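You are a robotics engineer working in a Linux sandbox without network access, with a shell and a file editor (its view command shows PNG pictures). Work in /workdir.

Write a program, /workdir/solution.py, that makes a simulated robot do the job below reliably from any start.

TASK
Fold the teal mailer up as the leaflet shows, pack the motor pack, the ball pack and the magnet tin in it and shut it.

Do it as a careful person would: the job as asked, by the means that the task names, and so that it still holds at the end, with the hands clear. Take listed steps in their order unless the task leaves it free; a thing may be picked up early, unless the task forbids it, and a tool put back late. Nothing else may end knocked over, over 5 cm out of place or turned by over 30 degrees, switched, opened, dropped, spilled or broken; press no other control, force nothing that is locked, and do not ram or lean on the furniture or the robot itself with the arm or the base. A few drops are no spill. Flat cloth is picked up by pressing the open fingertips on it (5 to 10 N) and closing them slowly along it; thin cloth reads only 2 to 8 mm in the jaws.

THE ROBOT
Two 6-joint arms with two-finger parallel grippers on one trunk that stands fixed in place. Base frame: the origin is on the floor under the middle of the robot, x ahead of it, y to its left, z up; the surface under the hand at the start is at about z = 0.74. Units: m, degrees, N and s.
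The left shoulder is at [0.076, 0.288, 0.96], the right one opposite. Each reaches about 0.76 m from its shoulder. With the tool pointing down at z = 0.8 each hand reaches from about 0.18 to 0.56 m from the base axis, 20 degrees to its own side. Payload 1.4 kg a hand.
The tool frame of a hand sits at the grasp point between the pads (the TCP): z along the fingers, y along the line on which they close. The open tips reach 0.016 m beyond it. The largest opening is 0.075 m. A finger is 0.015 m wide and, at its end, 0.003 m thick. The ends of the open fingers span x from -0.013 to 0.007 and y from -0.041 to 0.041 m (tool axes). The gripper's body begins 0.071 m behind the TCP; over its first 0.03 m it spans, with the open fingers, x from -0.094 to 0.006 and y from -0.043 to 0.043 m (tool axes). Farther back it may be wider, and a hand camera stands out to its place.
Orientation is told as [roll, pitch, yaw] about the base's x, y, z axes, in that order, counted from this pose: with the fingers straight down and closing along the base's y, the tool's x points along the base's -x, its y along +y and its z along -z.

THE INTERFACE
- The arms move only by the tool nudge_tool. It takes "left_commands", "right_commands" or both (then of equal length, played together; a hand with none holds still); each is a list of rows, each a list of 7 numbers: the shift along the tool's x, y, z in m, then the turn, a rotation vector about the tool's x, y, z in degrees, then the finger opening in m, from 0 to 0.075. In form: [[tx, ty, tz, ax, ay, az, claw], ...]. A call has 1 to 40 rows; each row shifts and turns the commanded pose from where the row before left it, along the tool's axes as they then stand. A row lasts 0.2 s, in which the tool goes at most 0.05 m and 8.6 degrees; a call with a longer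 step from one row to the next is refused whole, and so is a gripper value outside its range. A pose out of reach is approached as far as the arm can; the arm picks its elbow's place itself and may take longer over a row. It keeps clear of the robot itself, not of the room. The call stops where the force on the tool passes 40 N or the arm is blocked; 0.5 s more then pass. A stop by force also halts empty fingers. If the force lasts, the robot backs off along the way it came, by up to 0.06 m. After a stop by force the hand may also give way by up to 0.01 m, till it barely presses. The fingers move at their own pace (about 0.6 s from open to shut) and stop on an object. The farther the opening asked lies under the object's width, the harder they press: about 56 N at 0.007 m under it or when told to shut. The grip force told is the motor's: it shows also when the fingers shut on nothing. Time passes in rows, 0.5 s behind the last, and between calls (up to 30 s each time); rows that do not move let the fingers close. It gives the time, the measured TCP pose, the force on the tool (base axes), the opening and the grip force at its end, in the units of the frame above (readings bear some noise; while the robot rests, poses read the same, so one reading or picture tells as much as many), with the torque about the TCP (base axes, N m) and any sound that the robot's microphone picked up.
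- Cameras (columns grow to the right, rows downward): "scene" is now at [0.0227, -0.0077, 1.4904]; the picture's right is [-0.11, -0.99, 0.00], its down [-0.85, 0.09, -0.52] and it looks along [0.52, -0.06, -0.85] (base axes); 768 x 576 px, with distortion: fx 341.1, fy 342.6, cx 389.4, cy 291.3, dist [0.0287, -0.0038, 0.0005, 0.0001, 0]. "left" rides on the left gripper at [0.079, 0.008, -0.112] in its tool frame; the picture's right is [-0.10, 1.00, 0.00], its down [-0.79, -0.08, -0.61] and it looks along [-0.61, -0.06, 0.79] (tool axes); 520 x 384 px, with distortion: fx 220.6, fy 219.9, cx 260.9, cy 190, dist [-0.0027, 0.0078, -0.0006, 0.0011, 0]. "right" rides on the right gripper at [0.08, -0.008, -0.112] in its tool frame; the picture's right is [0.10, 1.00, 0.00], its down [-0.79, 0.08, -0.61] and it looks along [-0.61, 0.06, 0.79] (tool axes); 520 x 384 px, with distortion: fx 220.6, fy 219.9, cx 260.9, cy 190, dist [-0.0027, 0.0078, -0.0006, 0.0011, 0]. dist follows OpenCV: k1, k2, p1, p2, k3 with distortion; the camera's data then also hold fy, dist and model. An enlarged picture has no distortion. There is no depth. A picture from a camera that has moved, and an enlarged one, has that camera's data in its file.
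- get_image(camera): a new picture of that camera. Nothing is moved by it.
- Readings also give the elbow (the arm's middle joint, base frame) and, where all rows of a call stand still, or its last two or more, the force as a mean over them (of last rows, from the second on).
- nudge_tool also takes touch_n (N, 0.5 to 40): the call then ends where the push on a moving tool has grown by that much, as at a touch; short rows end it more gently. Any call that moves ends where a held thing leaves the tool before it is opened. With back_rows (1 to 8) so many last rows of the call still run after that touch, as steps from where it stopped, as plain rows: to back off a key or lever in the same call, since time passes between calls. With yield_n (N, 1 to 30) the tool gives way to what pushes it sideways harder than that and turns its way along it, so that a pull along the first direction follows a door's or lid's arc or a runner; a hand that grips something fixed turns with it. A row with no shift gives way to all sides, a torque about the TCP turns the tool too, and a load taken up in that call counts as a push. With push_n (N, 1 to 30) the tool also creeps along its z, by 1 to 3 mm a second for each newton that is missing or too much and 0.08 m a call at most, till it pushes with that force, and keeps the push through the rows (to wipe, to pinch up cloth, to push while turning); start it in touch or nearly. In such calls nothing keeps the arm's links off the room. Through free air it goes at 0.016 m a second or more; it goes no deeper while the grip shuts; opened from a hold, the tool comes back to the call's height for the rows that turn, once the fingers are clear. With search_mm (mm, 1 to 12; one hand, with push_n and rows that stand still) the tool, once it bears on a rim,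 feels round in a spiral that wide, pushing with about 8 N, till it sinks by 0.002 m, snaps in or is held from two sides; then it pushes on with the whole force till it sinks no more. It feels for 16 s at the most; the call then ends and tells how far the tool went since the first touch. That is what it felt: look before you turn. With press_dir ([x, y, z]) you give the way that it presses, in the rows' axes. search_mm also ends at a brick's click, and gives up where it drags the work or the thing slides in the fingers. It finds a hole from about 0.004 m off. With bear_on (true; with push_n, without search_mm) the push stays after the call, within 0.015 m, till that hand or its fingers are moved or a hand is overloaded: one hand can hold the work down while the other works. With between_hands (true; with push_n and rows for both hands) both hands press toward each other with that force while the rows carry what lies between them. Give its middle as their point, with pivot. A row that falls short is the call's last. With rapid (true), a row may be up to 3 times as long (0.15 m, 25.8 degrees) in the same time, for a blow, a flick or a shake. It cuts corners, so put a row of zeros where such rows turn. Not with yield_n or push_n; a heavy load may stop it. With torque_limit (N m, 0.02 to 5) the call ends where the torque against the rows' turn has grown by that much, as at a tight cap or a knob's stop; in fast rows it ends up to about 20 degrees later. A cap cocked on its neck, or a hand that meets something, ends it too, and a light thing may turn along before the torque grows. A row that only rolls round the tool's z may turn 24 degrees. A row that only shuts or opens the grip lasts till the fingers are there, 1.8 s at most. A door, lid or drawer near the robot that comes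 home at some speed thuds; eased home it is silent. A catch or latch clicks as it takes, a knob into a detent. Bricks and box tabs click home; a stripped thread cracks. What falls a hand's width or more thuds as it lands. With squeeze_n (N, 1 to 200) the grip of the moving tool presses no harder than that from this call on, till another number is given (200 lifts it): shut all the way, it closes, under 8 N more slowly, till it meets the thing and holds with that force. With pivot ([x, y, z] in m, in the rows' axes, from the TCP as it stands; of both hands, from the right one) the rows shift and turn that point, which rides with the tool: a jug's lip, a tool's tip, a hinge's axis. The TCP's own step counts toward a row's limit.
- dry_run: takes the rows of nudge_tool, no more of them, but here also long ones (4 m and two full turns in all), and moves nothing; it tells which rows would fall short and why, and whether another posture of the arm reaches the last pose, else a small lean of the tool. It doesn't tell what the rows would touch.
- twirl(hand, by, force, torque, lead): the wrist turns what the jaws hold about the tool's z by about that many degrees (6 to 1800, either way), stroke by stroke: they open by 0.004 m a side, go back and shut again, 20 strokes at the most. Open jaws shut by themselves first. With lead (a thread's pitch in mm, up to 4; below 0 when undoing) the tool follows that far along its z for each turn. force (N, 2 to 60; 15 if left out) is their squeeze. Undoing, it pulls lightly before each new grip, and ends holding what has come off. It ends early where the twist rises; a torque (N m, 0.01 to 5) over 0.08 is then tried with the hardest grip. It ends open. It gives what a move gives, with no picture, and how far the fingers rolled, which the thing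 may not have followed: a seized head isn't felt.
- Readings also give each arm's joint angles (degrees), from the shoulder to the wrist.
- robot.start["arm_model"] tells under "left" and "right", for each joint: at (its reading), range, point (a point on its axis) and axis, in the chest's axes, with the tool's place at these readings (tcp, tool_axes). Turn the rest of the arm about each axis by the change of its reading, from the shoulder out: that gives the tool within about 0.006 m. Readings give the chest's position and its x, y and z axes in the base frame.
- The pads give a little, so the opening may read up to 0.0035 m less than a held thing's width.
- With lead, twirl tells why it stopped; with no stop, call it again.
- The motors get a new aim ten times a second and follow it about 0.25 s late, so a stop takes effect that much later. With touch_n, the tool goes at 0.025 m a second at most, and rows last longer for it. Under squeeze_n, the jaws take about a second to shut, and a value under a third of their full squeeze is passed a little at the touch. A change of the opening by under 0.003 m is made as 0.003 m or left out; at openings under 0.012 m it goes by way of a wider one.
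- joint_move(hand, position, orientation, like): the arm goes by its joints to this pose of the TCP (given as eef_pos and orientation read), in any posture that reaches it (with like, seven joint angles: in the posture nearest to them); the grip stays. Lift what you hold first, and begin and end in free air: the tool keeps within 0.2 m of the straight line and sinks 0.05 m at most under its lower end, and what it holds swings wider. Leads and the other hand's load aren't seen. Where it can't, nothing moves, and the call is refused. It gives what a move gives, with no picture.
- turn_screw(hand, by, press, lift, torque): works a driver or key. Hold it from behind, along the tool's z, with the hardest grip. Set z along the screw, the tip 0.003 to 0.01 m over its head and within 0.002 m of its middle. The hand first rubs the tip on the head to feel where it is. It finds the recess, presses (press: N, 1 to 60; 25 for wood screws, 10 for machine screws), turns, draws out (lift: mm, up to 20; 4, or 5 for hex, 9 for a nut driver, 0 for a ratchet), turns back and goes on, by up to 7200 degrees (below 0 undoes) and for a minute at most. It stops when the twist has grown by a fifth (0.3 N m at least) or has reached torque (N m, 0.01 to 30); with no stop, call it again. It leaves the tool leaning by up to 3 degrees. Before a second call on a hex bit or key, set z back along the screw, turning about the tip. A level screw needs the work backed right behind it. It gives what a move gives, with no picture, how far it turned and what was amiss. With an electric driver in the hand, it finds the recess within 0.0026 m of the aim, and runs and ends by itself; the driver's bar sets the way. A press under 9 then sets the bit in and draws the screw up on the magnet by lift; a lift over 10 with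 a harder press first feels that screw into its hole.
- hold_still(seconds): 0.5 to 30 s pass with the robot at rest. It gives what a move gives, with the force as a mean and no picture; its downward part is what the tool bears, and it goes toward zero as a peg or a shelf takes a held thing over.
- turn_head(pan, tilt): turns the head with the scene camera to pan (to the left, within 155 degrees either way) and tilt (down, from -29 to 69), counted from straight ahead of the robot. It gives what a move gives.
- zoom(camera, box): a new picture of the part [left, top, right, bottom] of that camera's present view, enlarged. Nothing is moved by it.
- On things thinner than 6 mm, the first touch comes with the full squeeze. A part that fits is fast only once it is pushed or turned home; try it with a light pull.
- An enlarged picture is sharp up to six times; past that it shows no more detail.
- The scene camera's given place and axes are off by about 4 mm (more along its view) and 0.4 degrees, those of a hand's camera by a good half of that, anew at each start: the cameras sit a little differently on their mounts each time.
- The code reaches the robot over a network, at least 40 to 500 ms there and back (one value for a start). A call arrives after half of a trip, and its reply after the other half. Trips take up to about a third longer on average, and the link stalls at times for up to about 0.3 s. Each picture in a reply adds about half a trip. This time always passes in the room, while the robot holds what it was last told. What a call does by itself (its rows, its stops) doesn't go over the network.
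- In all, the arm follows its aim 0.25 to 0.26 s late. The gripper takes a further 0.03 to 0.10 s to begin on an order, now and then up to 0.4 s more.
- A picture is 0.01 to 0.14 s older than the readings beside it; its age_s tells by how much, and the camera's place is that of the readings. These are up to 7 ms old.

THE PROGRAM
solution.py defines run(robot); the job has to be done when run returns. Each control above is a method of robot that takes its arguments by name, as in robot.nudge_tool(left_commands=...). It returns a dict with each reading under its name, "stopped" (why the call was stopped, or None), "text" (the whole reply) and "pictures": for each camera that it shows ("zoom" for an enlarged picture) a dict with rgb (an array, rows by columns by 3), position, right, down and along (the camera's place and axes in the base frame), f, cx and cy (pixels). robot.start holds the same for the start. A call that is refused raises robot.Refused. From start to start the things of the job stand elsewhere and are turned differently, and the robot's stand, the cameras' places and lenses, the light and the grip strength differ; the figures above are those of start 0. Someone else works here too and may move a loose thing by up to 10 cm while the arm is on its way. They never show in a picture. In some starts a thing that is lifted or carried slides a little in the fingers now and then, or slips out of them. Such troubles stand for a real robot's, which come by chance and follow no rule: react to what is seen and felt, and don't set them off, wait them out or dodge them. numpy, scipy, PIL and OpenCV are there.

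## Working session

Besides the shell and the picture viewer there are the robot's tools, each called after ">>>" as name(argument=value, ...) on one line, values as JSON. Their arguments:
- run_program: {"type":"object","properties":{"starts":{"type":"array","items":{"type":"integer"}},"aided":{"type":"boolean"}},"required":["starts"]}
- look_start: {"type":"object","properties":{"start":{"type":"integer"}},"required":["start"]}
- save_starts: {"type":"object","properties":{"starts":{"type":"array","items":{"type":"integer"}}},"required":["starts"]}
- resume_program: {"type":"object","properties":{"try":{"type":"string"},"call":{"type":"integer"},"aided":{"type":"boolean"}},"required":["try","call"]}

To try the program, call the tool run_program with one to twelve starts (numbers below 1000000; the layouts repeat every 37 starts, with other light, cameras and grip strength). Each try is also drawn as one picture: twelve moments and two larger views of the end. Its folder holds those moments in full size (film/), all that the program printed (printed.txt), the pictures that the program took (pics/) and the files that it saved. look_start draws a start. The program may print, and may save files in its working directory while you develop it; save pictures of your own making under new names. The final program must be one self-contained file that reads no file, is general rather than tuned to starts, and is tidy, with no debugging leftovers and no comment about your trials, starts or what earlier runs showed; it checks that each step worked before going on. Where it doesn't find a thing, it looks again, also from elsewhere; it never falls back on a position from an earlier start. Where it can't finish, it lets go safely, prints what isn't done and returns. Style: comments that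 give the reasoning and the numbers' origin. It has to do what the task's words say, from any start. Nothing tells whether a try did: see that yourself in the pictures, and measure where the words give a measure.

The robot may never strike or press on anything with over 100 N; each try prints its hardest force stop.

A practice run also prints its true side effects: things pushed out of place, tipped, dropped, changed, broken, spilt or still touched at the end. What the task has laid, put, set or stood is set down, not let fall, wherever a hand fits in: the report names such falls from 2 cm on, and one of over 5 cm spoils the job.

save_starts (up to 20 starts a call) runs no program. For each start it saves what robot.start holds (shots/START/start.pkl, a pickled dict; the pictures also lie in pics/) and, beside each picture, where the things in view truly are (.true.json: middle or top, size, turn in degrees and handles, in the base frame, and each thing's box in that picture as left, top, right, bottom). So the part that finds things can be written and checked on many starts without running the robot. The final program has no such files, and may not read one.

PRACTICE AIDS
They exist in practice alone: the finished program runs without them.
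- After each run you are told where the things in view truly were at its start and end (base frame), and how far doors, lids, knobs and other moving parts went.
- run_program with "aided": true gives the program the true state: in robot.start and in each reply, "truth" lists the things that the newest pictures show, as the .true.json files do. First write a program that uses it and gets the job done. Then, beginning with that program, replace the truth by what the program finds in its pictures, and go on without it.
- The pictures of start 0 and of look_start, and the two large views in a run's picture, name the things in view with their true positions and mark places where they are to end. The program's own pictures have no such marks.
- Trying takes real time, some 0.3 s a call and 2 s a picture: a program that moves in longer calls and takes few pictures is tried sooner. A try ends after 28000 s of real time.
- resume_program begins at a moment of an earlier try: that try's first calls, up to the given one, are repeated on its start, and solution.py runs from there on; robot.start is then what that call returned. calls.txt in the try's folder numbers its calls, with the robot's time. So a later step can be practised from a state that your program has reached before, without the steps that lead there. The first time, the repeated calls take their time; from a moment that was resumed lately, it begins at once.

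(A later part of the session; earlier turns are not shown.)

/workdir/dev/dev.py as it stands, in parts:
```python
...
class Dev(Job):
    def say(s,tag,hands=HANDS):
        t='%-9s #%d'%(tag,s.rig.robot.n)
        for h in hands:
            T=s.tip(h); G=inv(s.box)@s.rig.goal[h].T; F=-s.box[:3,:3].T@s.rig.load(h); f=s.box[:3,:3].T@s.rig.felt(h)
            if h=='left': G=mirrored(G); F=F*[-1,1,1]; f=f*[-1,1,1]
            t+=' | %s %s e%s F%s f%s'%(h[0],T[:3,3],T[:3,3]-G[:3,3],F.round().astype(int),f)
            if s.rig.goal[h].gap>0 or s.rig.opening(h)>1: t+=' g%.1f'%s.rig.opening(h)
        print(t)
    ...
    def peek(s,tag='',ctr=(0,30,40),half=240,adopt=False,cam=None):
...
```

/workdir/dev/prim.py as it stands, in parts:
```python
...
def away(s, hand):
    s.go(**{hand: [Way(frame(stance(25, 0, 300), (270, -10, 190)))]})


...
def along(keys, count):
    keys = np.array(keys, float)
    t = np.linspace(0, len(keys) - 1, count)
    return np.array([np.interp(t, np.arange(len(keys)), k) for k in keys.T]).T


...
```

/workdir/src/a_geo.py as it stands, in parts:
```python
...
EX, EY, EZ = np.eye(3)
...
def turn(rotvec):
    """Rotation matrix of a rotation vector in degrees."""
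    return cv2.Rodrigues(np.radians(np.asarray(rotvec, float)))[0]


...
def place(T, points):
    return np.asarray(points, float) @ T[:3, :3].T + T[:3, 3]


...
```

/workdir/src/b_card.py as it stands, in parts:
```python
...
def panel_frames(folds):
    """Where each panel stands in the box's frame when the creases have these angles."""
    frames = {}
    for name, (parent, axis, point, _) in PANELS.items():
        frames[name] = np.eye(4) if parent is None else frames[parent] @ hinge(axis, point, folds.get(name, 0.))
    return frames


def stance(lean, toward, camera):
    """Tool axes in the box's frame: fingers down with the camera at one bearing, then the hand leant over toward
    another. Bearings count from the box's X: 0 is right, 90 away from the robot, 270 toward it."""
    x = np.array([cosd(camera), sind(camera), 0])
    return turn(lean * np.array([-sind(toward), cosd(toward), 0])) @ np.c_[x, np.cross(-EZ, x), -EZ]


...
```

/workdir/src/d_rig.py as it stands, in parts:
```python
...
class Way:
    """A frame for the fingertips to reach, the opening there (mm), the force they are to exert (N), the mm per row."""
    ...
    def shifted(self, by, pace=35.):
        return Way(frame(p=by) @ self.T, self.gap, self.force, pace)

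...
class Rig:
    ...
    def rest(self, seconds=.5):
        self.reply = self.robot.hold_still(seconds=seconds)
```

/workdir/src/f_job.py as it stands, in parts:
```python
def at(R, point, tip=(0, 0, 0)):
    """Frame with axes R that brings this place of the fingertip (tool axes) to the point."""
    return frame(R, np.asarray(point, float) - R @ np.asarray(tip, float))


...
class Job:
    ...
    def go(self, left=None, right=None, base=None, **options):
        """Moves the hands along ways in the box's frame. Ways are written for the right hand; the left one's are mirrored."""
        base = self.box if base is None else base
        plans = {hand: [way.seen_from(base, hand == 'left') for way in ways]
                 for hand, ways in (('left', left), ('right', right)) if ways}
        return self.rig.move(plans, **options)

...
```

>>> resume_program(try="runs/058_start19", call=263, aided=true)

```text
start 19: the program ran to its end; ended at 653 s after 24 calls; force stops 0; side effects: none; picture: runs/059_start19/film.png
truly, at the start (base frame, m): teal mailer middle [0.336, -0.001, 0.741], turned -78.0 degrees; motor pack middle [0.279, 0.287, 0.749], turned -99.0 degrees; teal mailer inside top [0.34, 0.0, 0.743], turned -78.0 degrees; ball pack middle [0.417, 0.238, 0.748], turned 21.0 degrees; magnet tin middle [0.353, -0.45, 0.748], turned -162.0 degrees; teal mailer right outer wall middle [0.363, -0.128, 0.741], turned to -0.0 degrees (shut 90.0, open 0.0); teal mailer right front ear middle [0.278, -0.135, 0.741], turned to -0.0 degrees (shut 90.0, open 0.0); teal mailer right wall top middle [0.37, -0.162, 0.741], turned to 0.0 degrees (shut 90.0, open 0.0); teal mailer right inner wall middle [0.377, -0.196, 0.741], turned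 to 0.0 degrees (shut 90.0, open 0.0); teal mailer front wall middle [0.252, -0.019, 0.741], turned to 0.0 degrees (shut 90.0, open 0.0); teal mailer right back ear middle [0.443, -0.1, 0.741], turned to 0.0 degrees (shut 90.0, open 0.0); teal mailer back wall middle [0.419, 0.017, 0.741], turned to -0.0 degrees (shut 90.0, open 0.0); teal mailer left outer wall middle [0.308, 0.126, 0.741], turned to -0.0 degrees (shut 90.0, open 0.0); teal mailer left wall top middle [0.301, 0.16, 0.741], turned to 0.0 degrees (shut 90.0, open 0.0); teal mailer left inner wall middle [0.294, 0.194, 0.741], turned to 0.0 degrees (shut 90.0, open 0.0); teal mailer left front ear middle [0.229, 0.097, 0.741], turned to -0.0 degrees (shut 90.0, open 0.0)
truly, at the end (base frame, m): teal mailer middle [0.4, 0.005, 0.741], turned -83.0 degrees; motor pack middle [0.4, 0.008, 0.752], turned -177.0 degrees; teal mailer inside top [0.404, 0.006, 0.743], turned -83.0 degrees; ball pack middle [0.397, 0.047, 0.751], turned 6.0 degrees; magnet tin middle [0.404, -0.036, 0.751], turned 29.0 degrees; teal mailer left wall top middle [0.389, 0.1, 0.805], turned to 81.5 degrees (shut 90.0, open 0.0); teal mailer left lid wing middle [0.386, 0.092, 0.816], turned to 88.7 degrees (shut 90.0, open 0.0); teal mailer right lid wing middle [0.407, -0.082, 0.816], turned to 89.0 degrees (shut 90.0, open 0.0); teal mailer right wall top middle [0.411, -0.089, 0.805], turned to 79.0 degrees (shut 90.0, open 0.0); teal mailer left outer wall middle [0.388, 0.103, 0.773], turned to 89.6 degrees (shut 90.0, open 0.0); teal mailer left inner wall middle [0.389, 0.096, 0.775], turned to 97.8 degrees (shut 90.0, open 0.0); teal mailer right outer wall middle [0.411, -0.093, 0.773], turned to 89.7 degrees (shut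 90.0, open 0.0); teal mailer left front ear middle [0.359, 0.096, 0.771], turned to 89.5 degrees (shut 90.0, open 0.0); teal mailer right inner wall middle [0.41, -0.086, 0.775], turned to 100.2 degrees (shut 90.0, open 0.0); teal mailer right back ear middle [0.44, -0.086, 0.771], turned to 89.5 degrees (shut 90.0, open 0.0); teal mailer tuck flap middle [0.34, -0.002, 0.863], turned to 38.5 degrees (shut 90.0, open 0.0)
truly, parts that move: teal mailer right outer wall turns from 90 (shut) to 0 (open) degrees: -0 at the start, -0 to 89.7 on the way, 89.7 at the end; teal mailer right front ear turns from 90 (shut) to 0 (open) degrees: -0 at the start, -0 to -0 on the way, -0 at the end; teal mailer right wall top turns from 90 (shut) to 0 (open) degrees: 0 at the start, 0 to 79.1 on the way, 79 at the end; teal mailer right inner wall turns from 90 (shut) to 0 (open) degrees: 0 at the start, 0 to 100.2 on the way, 100.2 at the end; teal mailer front wall turns from 90 (shut) to 0 (open) degrees: 0 at the start, 0 to 91.2 on the way, 91 at the end; teal mailer right back ear turns from 90 (shut) to 0 (open) degrees: 0 at the start, 0 to 89.5 on the way, 89.5 at the end; teal mailer back wall turns from 90 (shut) to 0 (open) degrees: -0 at the start, -0 to 91.2 on the way, 90.5 at the end; teal mailer left outer wall turns from 90 (shut) to 0 (open) degrees: -0 at the start, -0 to 89.6 on the way, 89.6 at the end
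40        #267 | r [ 19.4 -41.1 127.4] e[ 1.4  1.3 -0.6] F[ 1 -1 -2] f[-1.3  2.2 -3.3]
  ~ box d=[0. 5. 1.] tilt 0 F 90 B 91 LID 50 TK 65 LW 89 LT 82 RBE 90 RW 89 RO 90 RT 79 RI 100
root      #269 | l [44.7 43.6 80.5] e[-0.3 -1.  -2.3] F[-2  5 -3] f[ 1.  -1.2 -0. ] | r [ 19.5 -41.2 127.3] e[ 1.5  1.2 -0.7] F[ 0 -1 -2] f[-1.5  2.2 -3.5]
  ~ box d=[0. 5. 1.] tilt 0 F 90 B 91 LID 50 TK 62 LBE 90 LW 89 LO 90 LT 82 LI 98 RW 89 RT 79
52        #271 | l [46.7 39.5 74.4] e[ 1.7 -2.3 -6.9] F[ 0 -4 -6] f[ 2.4 -2.6 -2.4] | r [ 22.  -32.4 102.5] e[4.  9.8 4. ] F[ 0  0 -2] f[ 0.9 -0.1  2.4]
  ~ box d=[ 1. 13.  7.] tilt 0 F 90 B 91 LID 72 TK 48 LBE 90 LW 89 LO 90 LT 82 LI 98 RW 89 RT 79
65        #273 | l [46.9 38.7 71. ] e[ 1.9  0.4 -7.2] F[ 0 -2 -7] f[ 1.9 -1.6 -3.6] | r [ 19.8 -33.3  87.8] e[ 1.8 13.6 11.8] F[ 1 -1 -4] f[ 0.1 -0.6  2. ]
  ~ box d=[ 1. 13.  7.] tilt 0 F 90 B 91 LID 80 TK 48 LBE 90 LW 89 LO 90 LT 82 LI 98 RW 89 RT 79
off       #275 | l [46.9 38.6 70.9] e[ 1.9  0.3 -7.3] F[-1 -1 -8] f[ 1.9 -1.7 -3.5] | r [ 36.1 -67.8 160.4] e[-1.9  1.7  2.1] F[1 0 3] f[ 3.3 -4.5  4.7]
  ~ box d=[ 1. 13.  7.] tilt 0 F 90 B 91 LID 81 TK 48 LBE 90 LW 89 LO 90 LT 82 LI 98 RW 89 RT 79
SAVED in at call 276
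88        #277 | l [47.2 38.  69.5] e[ 2.2 -0.3 -8.6] F[ 0 -2 -4] f[ 2.4 -1.6 -2.1] | r [ 29.4 -37.1  72.8] e[ 4.4 -3.4 -0.1] F[-2  1 -7] f[ -6.6   3.3 -11.9]
  ~ box d=[ 1. 13.  7.] tilt 0 F 90 B 91 LID 86 TK 41 LBE 90 LW 89 LO 90 LT 82 LI 98 RW 89 RT 79
91        #280 | l [ 44.   36.1 138.5] e[-1.   2.1 -1.9] F[ 1 -1 -1] f[1.4 1.  3.4] | r [ 28.7 -36.9  69.5] e[ 3.7 -2.9  1.4] F[ -6   6 -21] f[ -9.1   4.  -20.6]
  ~ box d=[ 0. 13.  7.] tilt 0 F 91 B 90 LID 88 TK 29 LW 89 LT 82 RBE 90 RW 89 RO 90 RT 79 RI 100
  ~ box d=[-1. 15.  7.] tilt 0 TK 38 LBE 90 LW 89 LO 90 LT 82 LI 98 RBE 90 RW 89 RO 90 RT 79 RI 100
  ~ box d=[-1. 15.  7.] tilt 0 LFE 90 LBE 90 LW 89 LO 90 LT 82 LI 98 RBE 90 RW 89 RO 90 RT 79 RI 100
SAVED shut at call 287
```

```bash
cd /workdir && cat >> dev/prim.py <<'E'


def corner_way(L, a, gap, lean, tuck_push, lid_push, r=40, rear=None):
    """Jaws astride the corner between lid and tuck: the front fingertip on the tuck, or the rear one on the lid."""
    F = panel_frames({'back': 90, 'lid': L, 'tuck': a})
    R = turn(EX * lean) @ stance(38, 0, 0)
    T = at(R, place(F['tuck'], (10, 222 + r, 0)), (6, gap / 2, 0)) if rear is None else at(R, place(F['lid'], (10, 222 - rear, 0)), (6, -gap / 2, 0))
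    return Way(T, gap, tuck_push * F['tuck'][:3, 2] + lid_push * F['lid'][:3, 2], pace=5)


def corner_grip(a, r=40, rear=32):
    """Opening and lean (at an upright lid) at which both fingertips touch."""
    F = panel_frames({'back': 90, 'tuck': a})
    d = place(F['tuck'], (0, 222 + r, 0)) - place(F['lid'], (0, 222 - rear, 0))
    return np.linalg.norm(d), np.degrees(np.arctan2(-d[2], -d[1]))


def shut(s):
    a0, top = s.folds['tuck'], 113
    gap, lean = corner_grip(top)
    print(gap, lean)
    start = corner_way(0, a0, 56, lean + 10, 0, 0)
    s.go(right=[start.shifted((30, 0, 40)), start.shifted(8 * EZ), start])
    s.go(right=[corner_way(L, a, 56, lean + 10, f, 0) for L, a, f in along([(0, a0, 0), (7, 75, 2.6), (6, 95, 4.2), (0, top, 5.5)], 15)])
    s.say('bent', ['right']); s.peek()
    s.go(right=[corner_way(10, top, gap, lean + 10, 5, 3)]); s.rig.rest(3); s.say('grip', ['right']); s.peek()
    for first, last in ((10, 25), (25, 40), (40, 54), (54, 64)):
        s.go(right=[corner_way(L, top, gap, lean + L, 4, 3.5) for L in np.linspace(first, last, 6)[1:]]); s.say(str(last), ['right']); s.peek()
    s.go(right=[corner_way(L, top, gap + 3, l, 0, 3, rear=32) for L, l in along([(64, lean + 64), (68, 15), (76, 5)], 10)]); s.say('76', ['right']); s.peek()
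    s.go(right=[corner_way(L, top, 56, 0, 0, f, rear=32) for L, f in along([(76, 3), (88, 4), (91, 7)], 10)]); s.rig.rest(10); s.say('91', ['right']); s.peek()
    w = corner_way(90, top, 56, 0, 0, 0, rear=32)
    s.go(right=[w, w.shifted(8 * EZ, 3), w.shifted(70 * EZ)]); away(s, 'right'); s.peek(); s.rig.rest(20); s.peek(half=140); s.peek(cam='right')
E
./mk x16 runs/058_start19/flaps.state && python3 dev/dry.py
```

```text
42.764654207550734 -24.525473004801476
1 shut right J4 4 q[ 23  44  44  84  46 -59] body 99 up
dry done
```

>>> resume_program(try="runs/058_start19", call=263, aided=true)

```text
start 19: the program ran to its end; ended at 639 s after 25 calls; force stops 0; side effects: none; picture: runs/060_start19/film.png
truly, at the start (base frame, m): teal mailer middle [0.336, -0.001, 0.741], turned -78.0 degrees; motor pack middle [0.279, 0.287, 0.749], turned -99.0 degrees; teal mailer inside top [0.34, 0.0, 0.743], turned -78.0 degrees; ball pack middle [0.417, 0.238, 0.748], turned 21.0 degrees; magnet tin middle [0.353, -0.45, 0.748], turned -162.0 degrees; teal mailer right outer wall middle [0.363, -0.128, 0.741], turned to -0.0 degrees (shut 90.0, open 0.0); teal mailer right front ear middle [0.278, -0.135, 0.741], turned to -0.0 degrees (shut 90.0, open 0.0); teal mailer right wall top middle [0.37, -0.162, 0.741], turned to 0.0 degrees (shut 90.0, open 0.0); teal mailer right inner wall middle [0.377, -0.196, 0.741], turned to 0.0 degrees (shut 90.0, open 0.0); teal mailer front wall middle [0.252, -0.019, 0.741], turned to 0.0 degrees (shut 90.0, open 0.0); teal mailer right back ear middle [0.443, -0.1, 0.741], turned to 0.0 degrees (shut 90.0, open 0.0); teal mailer back wall middle [0.419, 0.017, 0.741], turned to -0.0 degrees (shut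 90.0, open 0.0); teal mailer left outer wall middle [0.308, 0.126, 0.741], turned to -0.0 degrees (shut 90.0, open 0.0); teal mailer left wall top middle [0.301, 0.16, 0.741], turned to 0.0 degrees (shut 90.0, open 0.0); teal mailer left inner wall middle [0.294, 0.194, 0.741], turned to 0.0 degrees (shut 90.0, open 0.0); teal mailer left front ear middle [0.229, 0.097, 0.741], turned to -0.0 degrees (shut 90.0, open 0.0)
truly, at the end (base frame, m): teal mailer middle [0.388, 0.003, 0.741], turned -90.0 degrees; motor pack middle [0.389, 0.007, 0.752], turned 177.0 degrees; teal mailer inside top [0.392, 0.003, 0.743], turned -90.0 degrees; ball pack middle [0.39, 0.044, 0.751], turned -1.0 degrees; magnet tin middle [0.389, -0.037, 0.751], turned 23.0 degrees; teal mailer right wall top middle [0.388, -0.092, 0.805], turned to 79.0 degrees (shut 90.0, open 0.0); teal mailer left wall top middle [0.388, 0.099, 0.805], turned to 81.5 degrees (shut 90.0, open 0.0); teal mailer right outer wall middle [0.388, -0.095, 0.773], turned to 89.7 degrees (shut 90.0, open 0.0); teal mailer left outer wall middle [0.388, 0.102, 0.773], turned to 89.6 degrees (shut 90.0, open 0.0); teal mailer right front ear middle [0.358, -0.092, 0.772], turned to 89.5 degrees (shut 90.0, open 0.0); teal mailer right inner wall middle [0.388, -0.088, 0.775], turned to 100.2 degrees (shut 90.0, open 0.0); teal mailer left front ear middle [0.357, 0.098, 0.772], turned to 89.5 degrees (shut 90.0, open 0.0); teal mailer right lid wing middle [0.389, -0.084, 0.779], turned to 89.1 degrees (shut 90.0, open 0.0); teal mailer left inner wall middle [0.388, 0.095, 0.775], turned to 97.8 degrees (shut 90.0, open 0.0); teal mailer left lid wing middle [0.389, 0.091, 0.779], turned to 89.1 degrees (shut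 90.0, open 0.0); teal mailer right back ear middle [0.418, -0.092, 0.771], turned to 89.5 degrees (shut 90.0, open 0.0)
truly, parts that move: teal mailer right outer wall turns from 90 (shut) to 0 (open) degrees: -0 at the start, -0 to 89.7 on the way, 89.7 at the end; teal mailer right front ear turns from 90 (shut) to 0 (open) degrees: -0 at the start, -0 to 89.5 on the way, 89.5 at the end; teal mailer right wall top turns from 90 (shut) to 0 (open) degrees: 0 at the start, 0 to 79.1 on the way, 79 at the end; teal mailer right inner wall turns from 90 (shut) to 0 (open) degrees: 0 at the start, 0 to 100.2 on the way, 100.2 at the end; teal mailer front wall turns from 90 (shut) to 0 (open) degrees: 0 at the start, 0 to 89.7 on the way, 89.2 at the end; teal mailer right back ear turns from 90 (shut) to 0 (open) degrees: 0 at the start, 0 to 89.5 on the way, 89.5 at the end; teal mailer back wall turns from 90 (shut) to 0 (open) degrees: -0 at the start, -0 to 91.2 on the way, 91.2 at the end; teal mailer left outer wall turns from 90 (shut) to 0 (open) degrees: -0 at the start, -0 to 89.6 on the way, 89.6 at the end
42.764654207550734 -24.525473004801476
bent      #265 | r [  5.6  44.7 151.9] e[0.3 0.1 0.1] F[-2  6 -3] f[-1.3  3.5 -4.1] g56.7
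  ~ box d=[ 0.  0. -0.] tilt 1 F 90 B 90 LID 3 TK 108 LW 89 LT 82 RBE 90 RW 89 RO 90 RT 79 RI 100
grip      #268 | r [  4.2  21.4 144.4] e[-1.1 -1.6 -1.2] F[ 2 -4 -3] f[ 0.7  0.6 -2.8] g42.9
  ~ box d=[ 0.  0. -0.] tilt 0 F 90 B 91 LID 10 TK 112 LW 89 LT 82 RBE 90 RW 89 RO 90 RT 79 RI 100
25        #270 | r [  3.6   2.3 134.3] e[-1.6 -0.8 -0.5] F[ 2 -4 -4] f[ 0.9  0.5 -2.3] g42.9
  ~ box d=[ 0.  0. -0.] tilt 0 F 90 B 91 LID 24 TK 112 LW 89 LT 82 RBE 90 RW 89 RO 90 RT 79 RI 100
40        #272 | r [  4.2 -12.8 119.1] e[-1.   0.6 -0.1] F[ 2 -3 -2] f[ 0.1  0.9 -2.6] g42.9
  ~ box d=[ 0.  0. -0.] tilt 0 F 90 B 91 LID 40 TK 112 LW 89 LT 82 RBE 90 RW 89 RO 90 RT 79 RI 100
54        #274 | r [  4.5 -23.5 100.8] e[-0.8  1.1 -0.5] F[ 0  1 -3] f[1.2 0.7 0.4] g43.2
  ~ box d=[ 0.  1. -0.] tilt 0 F 90 B 91 LID 54 TK 112 LW 89 LT 82 RBE 90 RW 89 RO 90 RT 79 RI 100
64        #276 | r [  5.  -27.5  87.6] e[-0.2  2.4  0.5] F[-1  1 -3] f[ 1.6 -0.4  0.6] g42.9
  ~ box d=[ 0.  3. -0.] tilt 0 F 90 B 91 LID 64 TK 111 LW 89 LT 82 RBE 90 RW 89 RO 90 RT 79 RI 100
76        #278 | r [  4.3 -37.9  86. ] e[-0.9  1.7  0.7] F[-2  3 -2] f[-0.9 -0.5 -2.5] g46.7
  ~ box d=[ 0.  4. -0.] tilt 0 F 89 B 91 LID 74 TK 102 LW 89 LT 82 RFE 90 RW 89 RO 90 RT 79 RI 100
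91        #281 | r [  5.7 -44.1  65.9] e[ 0.4  2.9 -2.5] F[ 0 -1 -4] f[ 1.9 -1.  -1.7] g55.9
  ~ box d=[ 1.  3. -0.] tilt 0 F 89 B 91 LID 91 TK 88 LW 89 RFE 90 RBE 90 RW 89 RO 90 RT 79 RI 100
  ~ box d=[ 1.  3. -0.] tilt 0 LID 91 LFE 90 LW 89 LO 90 LT 82 LI 98 RBE 90 RW 89 RO 90 RT 79 RI 100
  ~ box d=[ 1.  3. -0.] tilt 0 LFE 90 LW 89 LO 90 LT 82 LI 98 RFE 90 RBE 90 RW 89 RO 90 RT 79 RI 100
  ~ box d=[ 1.  3. -0.] tilt 0 LFE 90 LW 89 LO 90 LT 82 LI 98 RFE 90 RBE 90 RW 89 RO 90 RT 79 RI 100
SAVED shut at call 288
```

```bash
cd /workdir; ls; wc -l src/*.py dev/*.py; cat mk
```

```text
dev
mk
pics
runs
shots
solution.py
src
start0
  131 src/a_geo.py
   55 src/b_card.py
  152 src/c_see.py
  120 src/d_rig.py
   86 src/e_cal.py
   95 src/f_job.py
  110 dev/design.py
   65 dev/dev.py
   27 dev/dry.py
   23 dev/e1.py
   26 dev/e2.py
   21 dev/e3.py
   51 dev/e4.py
   87 dev/h.py
   30 dev/kin.py
   10 dev/lib.py
   11 dev/mont.py
  417 dev/prim.py
   31 dev/vis.py
    7 dev/x1.py
   10 dev/x10.py
   11 dev/x11.py
   14 dev/x12.py
    8 dev/x13.py
    4 dev/x14.py
    4 dev/x15.py
    2 dev/x16.py
   20 dev/x2.py
   23 dev/x3.py
   11 dev/x4.py
   18 dev/x5.py
   29 dev/x6.py
   15 dev/x7.py
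   27 dev/x8.py
   10 dev/x9.py
 1761 total
#!/bin/bash
# mk EXPERIMENT [state file]
cd /workdir; { cat src/[a-y]_*.py dev/dev.py dev/prim.py; if [ -n "$2" ]; then echo "STATE='$(cat $2)'"; else echo "STATE=None"; fi; cat dev/$1.py; } > solution.py; python3 -c "import ast;ast.parse(open('/workdir/solution.py').read())"
```

```bash
cd /workdir; cat src/a_geo.py src/b_card.py src/c_see.py
```

```text
import cv2
import numpy as np
from scipy.ndimage import map_coordinates
from scipy.spatial.transform import Rotation

EX, EY, EZ = np.eye(3)
HANDS = ('left', 'right')
DOWN = np.diag([-1., 1., -1.])   # tool axes at roll = pitch = yaw = 0
TIP = 16.                        # the fingertips end this far beyond the TCP
TABLE = 740.                     # height of the table top in the base frame


def unit(v):
    v = np.asarray(v, float)
    return v / np.linalg.norm(v)


def sind(a):
    return np.sin(np.radians(a))


def cosd(a):
    return np.cos(np.radians(a))


def turn(rotvec):
    """Rotation matrix of a rotation vector in degrees."""
    return cv2.Rodrigues(np.radians(np.asarray(rotvec, float)))[0]


def rotvec(R):
    return np.degrees(Rotation.from_matrix(R).as_rotvec())


def frame(R=np.eye(3), p=(0, 0, 0)):
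    T = np.eye(4)
    T[:3, :3], T[:3, 3] = R, p
    return T


def hinge(axis, point, angle):
    R = turn(np.asarray(axis, float) * angle)
    return frame(R, point - R @ point)


def twist(x):
    """Frame of three shifts and a rotation vector."""
    return frame(turn(x[3:]), x[:3])


def inv(T):
    return frame(T[:3, :3].T, -T[:3, :3].T @ T[:3, 3])


def place(T, points):
    return np.asarray(points, float) @ T[:3, :3].T + T[:3, 3]


def between(A, B, t):
    return frame(turn(rotvec(B[:3, :3] @ A[:3, :3].T) * t) @ A[:3, :3], A[:3, 3] + (B[:3, 3] - A[:3, 3]) * t)


def apart(A, B):
    """Distance and angle between two frames."""
    return np.linalg.norm(B[:3, 3] - A[:3, 3]), np.linalg.norm(rotvec(B[:3, :3] @ A[:3, :3].T))


class Arm:
    """Kinematics of one arm. Its frames are those of the fingertips, in mm, with z = 0 on the table."""
    JOINTS = [0, 1, 3, 4, 5, 6]   # the third of the seven joints is fixed

    def __init__(self, start, name):
        model, chest = start['arm_model'][name], np.array(start['chest position']) * 1000 - TABLE * EZ
        self.name = name
        self.at = np.array(model['at'])[self.JOINTS]
        self.limits = np.array(model['range'])[self.JOINTS]
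        self.points = np.array(model['point'])[self.JOINTS] * 1000 + chest
        self.axes = np.array([unit(model['axis'][j]) for j in self.JOINTS])
        R = Rotation.from_matrix(np.array(model['tool_axes']).T).as_matrix()
        self.tool = frame(R, np.array(model['tcp']) * 1000 + chest + TIP * R[:, 2])
        self.error = np.zeros(18)   # joint offsets, shoulder mount, camera mount

    def links(self, q, error=None):
        """Frames that carry each link from the model's posture to q; with error, as the arm truly stands."""
        T = np.eye(4)
        if error is not None:
            q = q + error[:6]
            T = frame(p=self.points[0]) @ twist(error[6:12]) @ frame(p=-self.points[0])
        out = []
        for axis, point, angle in zip(self.axes, self.points, q - self.at):
            T = T @ hinge(axis, point, angle)
            out.append(T)
        return np.array(out)

    def tip(self, q, error=None):
        return self.links(q, error)[-1] @ self.tool

    def jacobian(self, q, error=None):
        """Tip frame, and its shift (mm) and turn (degrees) per degree of each joint."""
        L = self.links(q, error)
        T = L[-1] @ self.tool
        axes = np.einsum('nij,nj->ni', L[:, :3, :3], self.axes)
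        points = np.einsum('nij,nj->ni', L[:, :3, :3], self.points) + L[:, :3, 3]
        return T, np.r_[np.radians(np.cross(axes, T[:3, 3] - points)).T, axes.T]

    def solve(self, goal, q, error=None, margin=1.):
        """Joint angles near q for a tip frame, and what is left of the way (mm; a degree counts as 3)."""
        weight = np.array([1, 1, 1, 3, 3, 3.])
        for _ in range(40):
            T, J = self.jacobian(q, error)
            miss = np.r_[goal[:3, 3] - T[:3, 3], rotvec(goal[:3, :3] @ T[:3, :3].T)] * weight
            if np.linalg.norm(miss) < .05:
                break
            J = J * weight[:, None]
            step = np.linalg.solve(J.T @ J + .02 * np.eye(6), J.T @ miss)
            q = np.clip(q + step * min(1, 20 / np.abs(step).max()), self.limits[:, 0] + margin, self.limits[:, 1] - margin)
        return q, np.linalg.norm(miss)

    def joints(self, reply):
        return np.array(reply[self.name + '_joint angles'])[self.JOINTS]

    def read(self, reply):
        """Tip frame as the motors tell it."""
        R = Rotation.from_euler('xyz', reply[self.name + '_orientation'], degrees=True).as_matrix() @ DOWN
        return frame(R, np.array(reply[self.name + '_eef_pos']) * 1000 - TABLE * EZ + TIP * R[:, 2])


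def row(A, B, gap):
    """The nudge_tool row that takes the commanded tip frame from A to B."""
    D = frame(p=TIP * EZ) @ inv(A) @ B @ frame(p=-TIP * EZ)
    return [*(D[:3, 3] / 1000).tolist(), *rotvec(D[:3, :3]).tolist(), float(np.clip(gap / 1000, 0, .075))]


# The blank, measured flat in pictures of it: mm from the middle of its bottom, X to the right, Y away from the
# robot. Each panel has its parent, the axis and a point of its crease, and its outline; a fold upward is positive.
CARD = 3.


def both_sides(half):
    return half + [(-x, y) for x, y in reversed(half) if x]


def blank_panels():
    ear = [(95, 57.4), (140.6, 57.4), (144.6, 61), (144.6, 98.6), (120.2, 113), (95, 114.4)]
    wing = [(86.4, 120), (96, 121.2), (104.8, 124.8), (113.4, 130.6), (121, 138), (131, 150.4), (140.5, 164.5),
            (140.5, 195.4), (86.4, 214.9)]
    notch = [(0, -105.8), (6.2, -107.4), (9.8, -111.4), (11.4, -116.7)]
    tuck = [(82, 222), (82, 256.5), (80.6, 264.2), (76, 271.2), (68.6, 276.3), (60, 278)]
    panels = {'bottom': (None, EX, (0, 0), both_sides([(98.3, -54), (98.3, 54)])),
              'front': ('bottom', -EX, (0, -54), both_sides(notch + [(95, -116.7), (95, -54)])),
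              'back': ('bottom', EX, (0, 54), both_sides([(95, 54), (95, 117)])),
              'lid': ('back', EX, (0, 117), both_sides([(87, 117), (87, 222)])),
              'tuck': ('lid', EX, (0, 222), both_sides(tuck))}
    for side, s in (('left', -1), ('right', 1)):
        for name, parent, x, outline in (
                ('front ear', 'front', 95, [(x, -y) for x, y in ear]), ('back ear', 'back', 95, ear),
                ('wing', 'lid', 86.4, wing),
                ('outer', 'bottom', 98.3, [(98.3, -55.3), (161.4, -55.3), (161.4, 55.3), (98.3, 55.3)]),
                ('top', side + ' outer', 161.4, [(161.4, -51.5), (168.1, -51.3), (168.1, 51.3), (161.4, 51.5)]),
                ('inner', side + ' top', 168.1, [(168.1, -51.3), (228.7, -47.8), (228.7, 47.8), (168.1, 51.3)])):
            panels[f'{side} {name}'] = (parent, -s * EY, (s * x, 0), [(s * u, v) for u, v in outline])
    return {name: (parent, axis, np.array([*point, CARD / 2]), np.array(outline, float))
            for name, (parent, axis, point, outline) in panels.items()}


PANELS = blank_panels()


def panel_frames(folds):
    """Where each panel stands in the box's frame when the creases have these angles."""
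    frames = {}
    for name, (parent, axis, point, _) in PANELS.items():
        frames[name] = np.eye(4) if parent is None else frames[parent] @ hinge(axis, point, folds.get(name, 0.))
    return frames


def stance(lean, toward, camera):
    """Tool axes in the box's frame: fingers down with the camera at one bearing, then the hand leant over toward
    another. Bearings count from the box's X: 0 is right, 90 away from the robot, 270 toward it."""
    x = np.array([cosd(camera), sind(camera), 0])
    return turn(lean * np.array([-sind(toward), cosd(toward), 0])) @ np.c_[x, np.cross(-EZ, x), -EZ]


def mirrored(T):
    """The other hand's frame for the same work on the other side of the box."""
    return np.diag([-1., 1, 1, 1]) @ T @ np.diag([1., -1, 1, 1])


class View:
    """A picture with its camera; pose has the picture's right, its down and the line of sight as axes."""

    def __init__(self, picture):
        self.rgb, self.lens = picture['rgb'], picture
        R = Rotation.from_matrix(np.c_[picture['right'], picture['down'], picture['along']]).as_matrix()
        self.told = frame(R, np.array(picture['position']) * 1000 - TABLE * EZ)
        self.pose = self.told

    def pixels(self, points, pose=None):
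        pose = self.pose if pose is None else pose
        local = (np.asarray(points, float) - pose[:3, 3]) @ pose[:3, :3]
        depth = np.maximum(local[..., 2], 1.)
        x, y = local[..., 0] / depth, local[..., 1] / depth
        if self.lens.get('dist') is not None:
            k1, k2, p1, p2, _ = self.lens['dist']
            r = np.minimum(x * x + y * y, 4)   # the polynomial holds only inside the picture
            g = 1 + k1 * r + k2 * r * r
            x, y = x * g + 2 * p1 * x * y + p2 * (r + 2 * x * x), y * g + p1 * (r + 2 * y * y) + 2 * p2 * x * y
        return np.stack([x * self.lens['f'] + self.lens['cx'], y * self.lens.get('fy', self.lens['f']) + self.lens['cy']], -1)

    def inside(self, u, border=3):
        return (u > border).all(-1) & (u < np.array(self.rgb.shape[1::-1]) - 1 - border).all(-1)

    def from_above(self, xs, ys, z):
        """The picture laid out on a level plane: rows go with xs, columns with ys."""
        x, y = np.meshgrid(xs, ys, indexing='ij')
        u = self.pixels(np.stack([x, y, np.full(x.shape, z)], -1)).astype(np.float32)
        return cv2.remap(self.rgb, u[..., 0], u[..., 1], cv2.INTER_LINEAR)


def tealness(rgb):
    """About 70 on the card, near 0 on its dark cut edges and on the robot, below 0 on wood."""
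    rgb = rgb.astype(np.float32)
    return (rgb[..., 1] + rgb[..., 2]) / 2 - rgb[..., 0]


def on_table(x, y, yaw):
    """Frame of the box; at yaw 0 its front faces the robot."""
    return frame(turn(EZ * (yaw - 90)), (x, y, 0))


def table_pose(box):
    return np.array([box[0, 3], box[1, 3], np.degrees(np.arctan2(box[0, 0], -box[1, 0]))])


def rim_samples(outline, spacing):
    """Points along a polygon, with its direction and its outward normal there."""
    ahead = np.roll(outline, -1, 0)
    winding = np.sign(np.sum(outline[:, 0] * ahead[:, 1] - outline[:, 1] * ahead[:, 0]))
    rows = []
    for a, b in zip(outline, ahead):
        count = int(np.linalg.norm(b - a) / spacing)
        d = unit(b - a)
        rows += [[*(a + (b - a) * (i + .5) / count), 0, *d, 0, d[1] * winding, -d[0] * winding, 0] for i in range(count)]
    return np.array(rows).reshape(-1, 3, 3)


def in_panel(name, points):
    """Which points, given in the flat blank's X and Y, lie in that panel."""
    a = PANELS[name][3]
    b = np.roll(a, -1, 0)
    x, y = points[..., :1], points[..., 1:2]
    rise = np.where(b[:, 1] == a[:, 1], 1e-9, b[:, 1] - a[:, 1])
    return (((a[:, 1] > y) != (b[:, 1] > y)) & (x < a[:, 0] + (y - a[:, 1]) * (b[:, 0] - a[:, 0]) / rise)).sum(-1) % 2 == 1


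def flat_rim():
    """The flat blank's rim on its top face, and which of those samples belong to the four slots."""
    rim = np.concatenate([rim_samples(panel[3], 4) for panel in PANELS.values()])
    beyond = rim[:, 0] + 4 * rim[:, 2]
    tabs = (np.abs(rim[:, 0, 0]) > 228) & (np.abs(np.abs(rim[:, 0, 1]) - 28.5) < 13)
    rim = rim[~np.any([in_panel(name, beyond) for name in PANELS], 0) & ~tabs]
    slot = np.array([(-2.6, -11.6), (2.6, -11.6), (2.6, 11.6), (-2.6, 11.6)])
    slots = np.concatenate([rim_samples(slot + (x, y), 3) for x in (-91.6, 91.6) for y in (-28.4, 28.4)])
    samples = np.r_[rim, slots * [[1], [1], [-1]]]
    samples[:, 0, 2] = CARD
    return samples, np.arange(len(samples)) >= len(rim)


FLAT_RIM, IS_SLOT = flat_rim()
ARM_LENGTH = 150.   # in a camera's pose, a turn is weighed as the shift it makes this far away


def find_blank(view):
    """The flat blank's frame by matching its shape at every turn, and the share of it that is seen as teal."""
    cell = 5.
    xs, ys = np.arange(-100, 1050, cell), np.arange(-700, 700, cell)
    teal = (tealness(view.from_above(xs, ys, CARD)) > 25).astype(np.float32)
    best = (-np.inf,)
    for yaw in range(-180, 180, 3):
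        shape = np.zeros((131, 131), np.uint8)
        for _, _, _, outline in PANELS.values():
            corners = place(on_table(0, 0, yaw), np.c_[outline, 0 * outline[:, 0]])[:, 1::-1] / cell + 65
            cv2.fillPoly(shape, [np.int32(corners * 16)], 1, shift=4)
        border = cv2.dilate(shape, np.ones((7, 7), np.uint8)) - shape
        _, score, _, (j, i) = cv2.minMaxLoc(cv2.matchTemplate(teal, shape.astype(np.float32) - border, cv2.TM_CCORR))
        best = max(best, (score / shape.sum(), xs[i + 65], ys[j + 65], yaw))
    return on_table(*best[1:]), best[0]


def edge_offsets(image, u, normal, reach, level, blocked):
    """How far from each pixel u, along its normal, the image falls most steeply, and whether it clearly does."""
    steps = np.arange(-reach - 1.5, reach + 1.6, .5)
    at = (u[:, None] + normal[:, None] * steps[:, None]).transpose(2, 0, 1)[::-1]
    values = map_coordinates(image, at, order=1, mode='nearest')
    fall = (values[:, :-4] - values[:, 4:]) * (map_coordinates(blocked, at[..., 2:-2], order=0, cval=1) == 0)
    steps = steps[2:-2]
    j = np.clip(np.argmax(fall * (1 - .3 * np.abs(steps) / reach), 1), 1, len(steps) - 2)
    before, peak, after = (fall[np.arange(len(j)), j + k] for k in (-1, 0, 1))
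    offset = steps[j] + .5 * np.clip((before - after) / np.minimum(2 * (before - 2 * peak + after), -1e-6), -1, 1)
    return offset, (peak > .25 * level) & (before > 0) & (after > 0)


def nudged(pose, x):
    return frame(turn(np.degrees(x[3:] / ARM_LENGTH)) @ pose[:3, :3], pose[:3, 3] + x[:3])


def sight_blank(view, pose, reaches):
    """The camera's pose over the flat blank, refined from a guess by the blank's edges. Gives it with the square
    root of its information matrix, or None where too few edges fit."""
    teal = cv2.GaussianBlur(tealness(view.rgb), (0, 0), .7)
    if (teal > 25).mean() < .02:
        return None
    level = np.median(teal[teal > 25])
    teal = np.clip(teal, 0, level)
    black = ((view.rgb.max(-1) < 95) & (teal < 12)).astype(np.uint8)   # the grippers; cut edges are too thin to count
    blocked = cv2.dilate(cv2.morphologyEx(black, cv2.MORPH_OPEN, np.ones((9, 9), np.uint8)), np.ones((9, 9), np.uint8))
    for reach in reaches:
        seen = view.inside(view.pixels(FLAT_RIM[:, 0], pose)) & ((FLAT_RIM[:, 0] - pose[:3, 3]) @ pose[:3, 2] > 20)
        points, along, outward = FLAT_RIM[seen & ~(IS_SLOT & (reach > 5))].transpose(1, 0, 2)
        if len(points) < 60:
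            return None
        u = view.pixels(points, pose)
        normal = (view.pixels(points + .1 * along, pose) - u)[:, ::-1] * [1, -1]
        normal *= np.sign(np.sum(normal * (view.pixels(points + .1 * outward, pose) - u), 1))[:, None]
        normal /= np.linalg.norm(normal, axis=1)[:, None] + 1e-12
        offset, clear = edge_offsets(teal, u, normal, reach, level, blocked)
        J = np.stack([np.sum((view.pixels(points, nudged(pose, .01 * e)) - u) * normal, 1) / .01 for e in np.eye(6)], 1)
        weight = clear * 1.
        for _ in range(6):
            information = J.T @ (J * weight[:, None]) + np.eye(6) * (2 if reach > 5 else .01)
            x = np.linalg.solve(information, J.T @ (weight * offset))
            weight = clear / (1 + ((offset - J @ x) / (reach / 4 + .1)) ** 2) ** 2
        pose = nudged(pose, x)
    if np.sum(weight > .25) < max(50, .4 * len(points)):
        return None
    # However sharp the fit, the arms follow their model only to about a third of a millimetre.
    spread = .6 * np.linalg.inv(information) + np.diag([.3] * 3 + [.25] * 3) ** 2
    return pose, np.linalg.cholesky(np.linalg.inv(spread)).T
```

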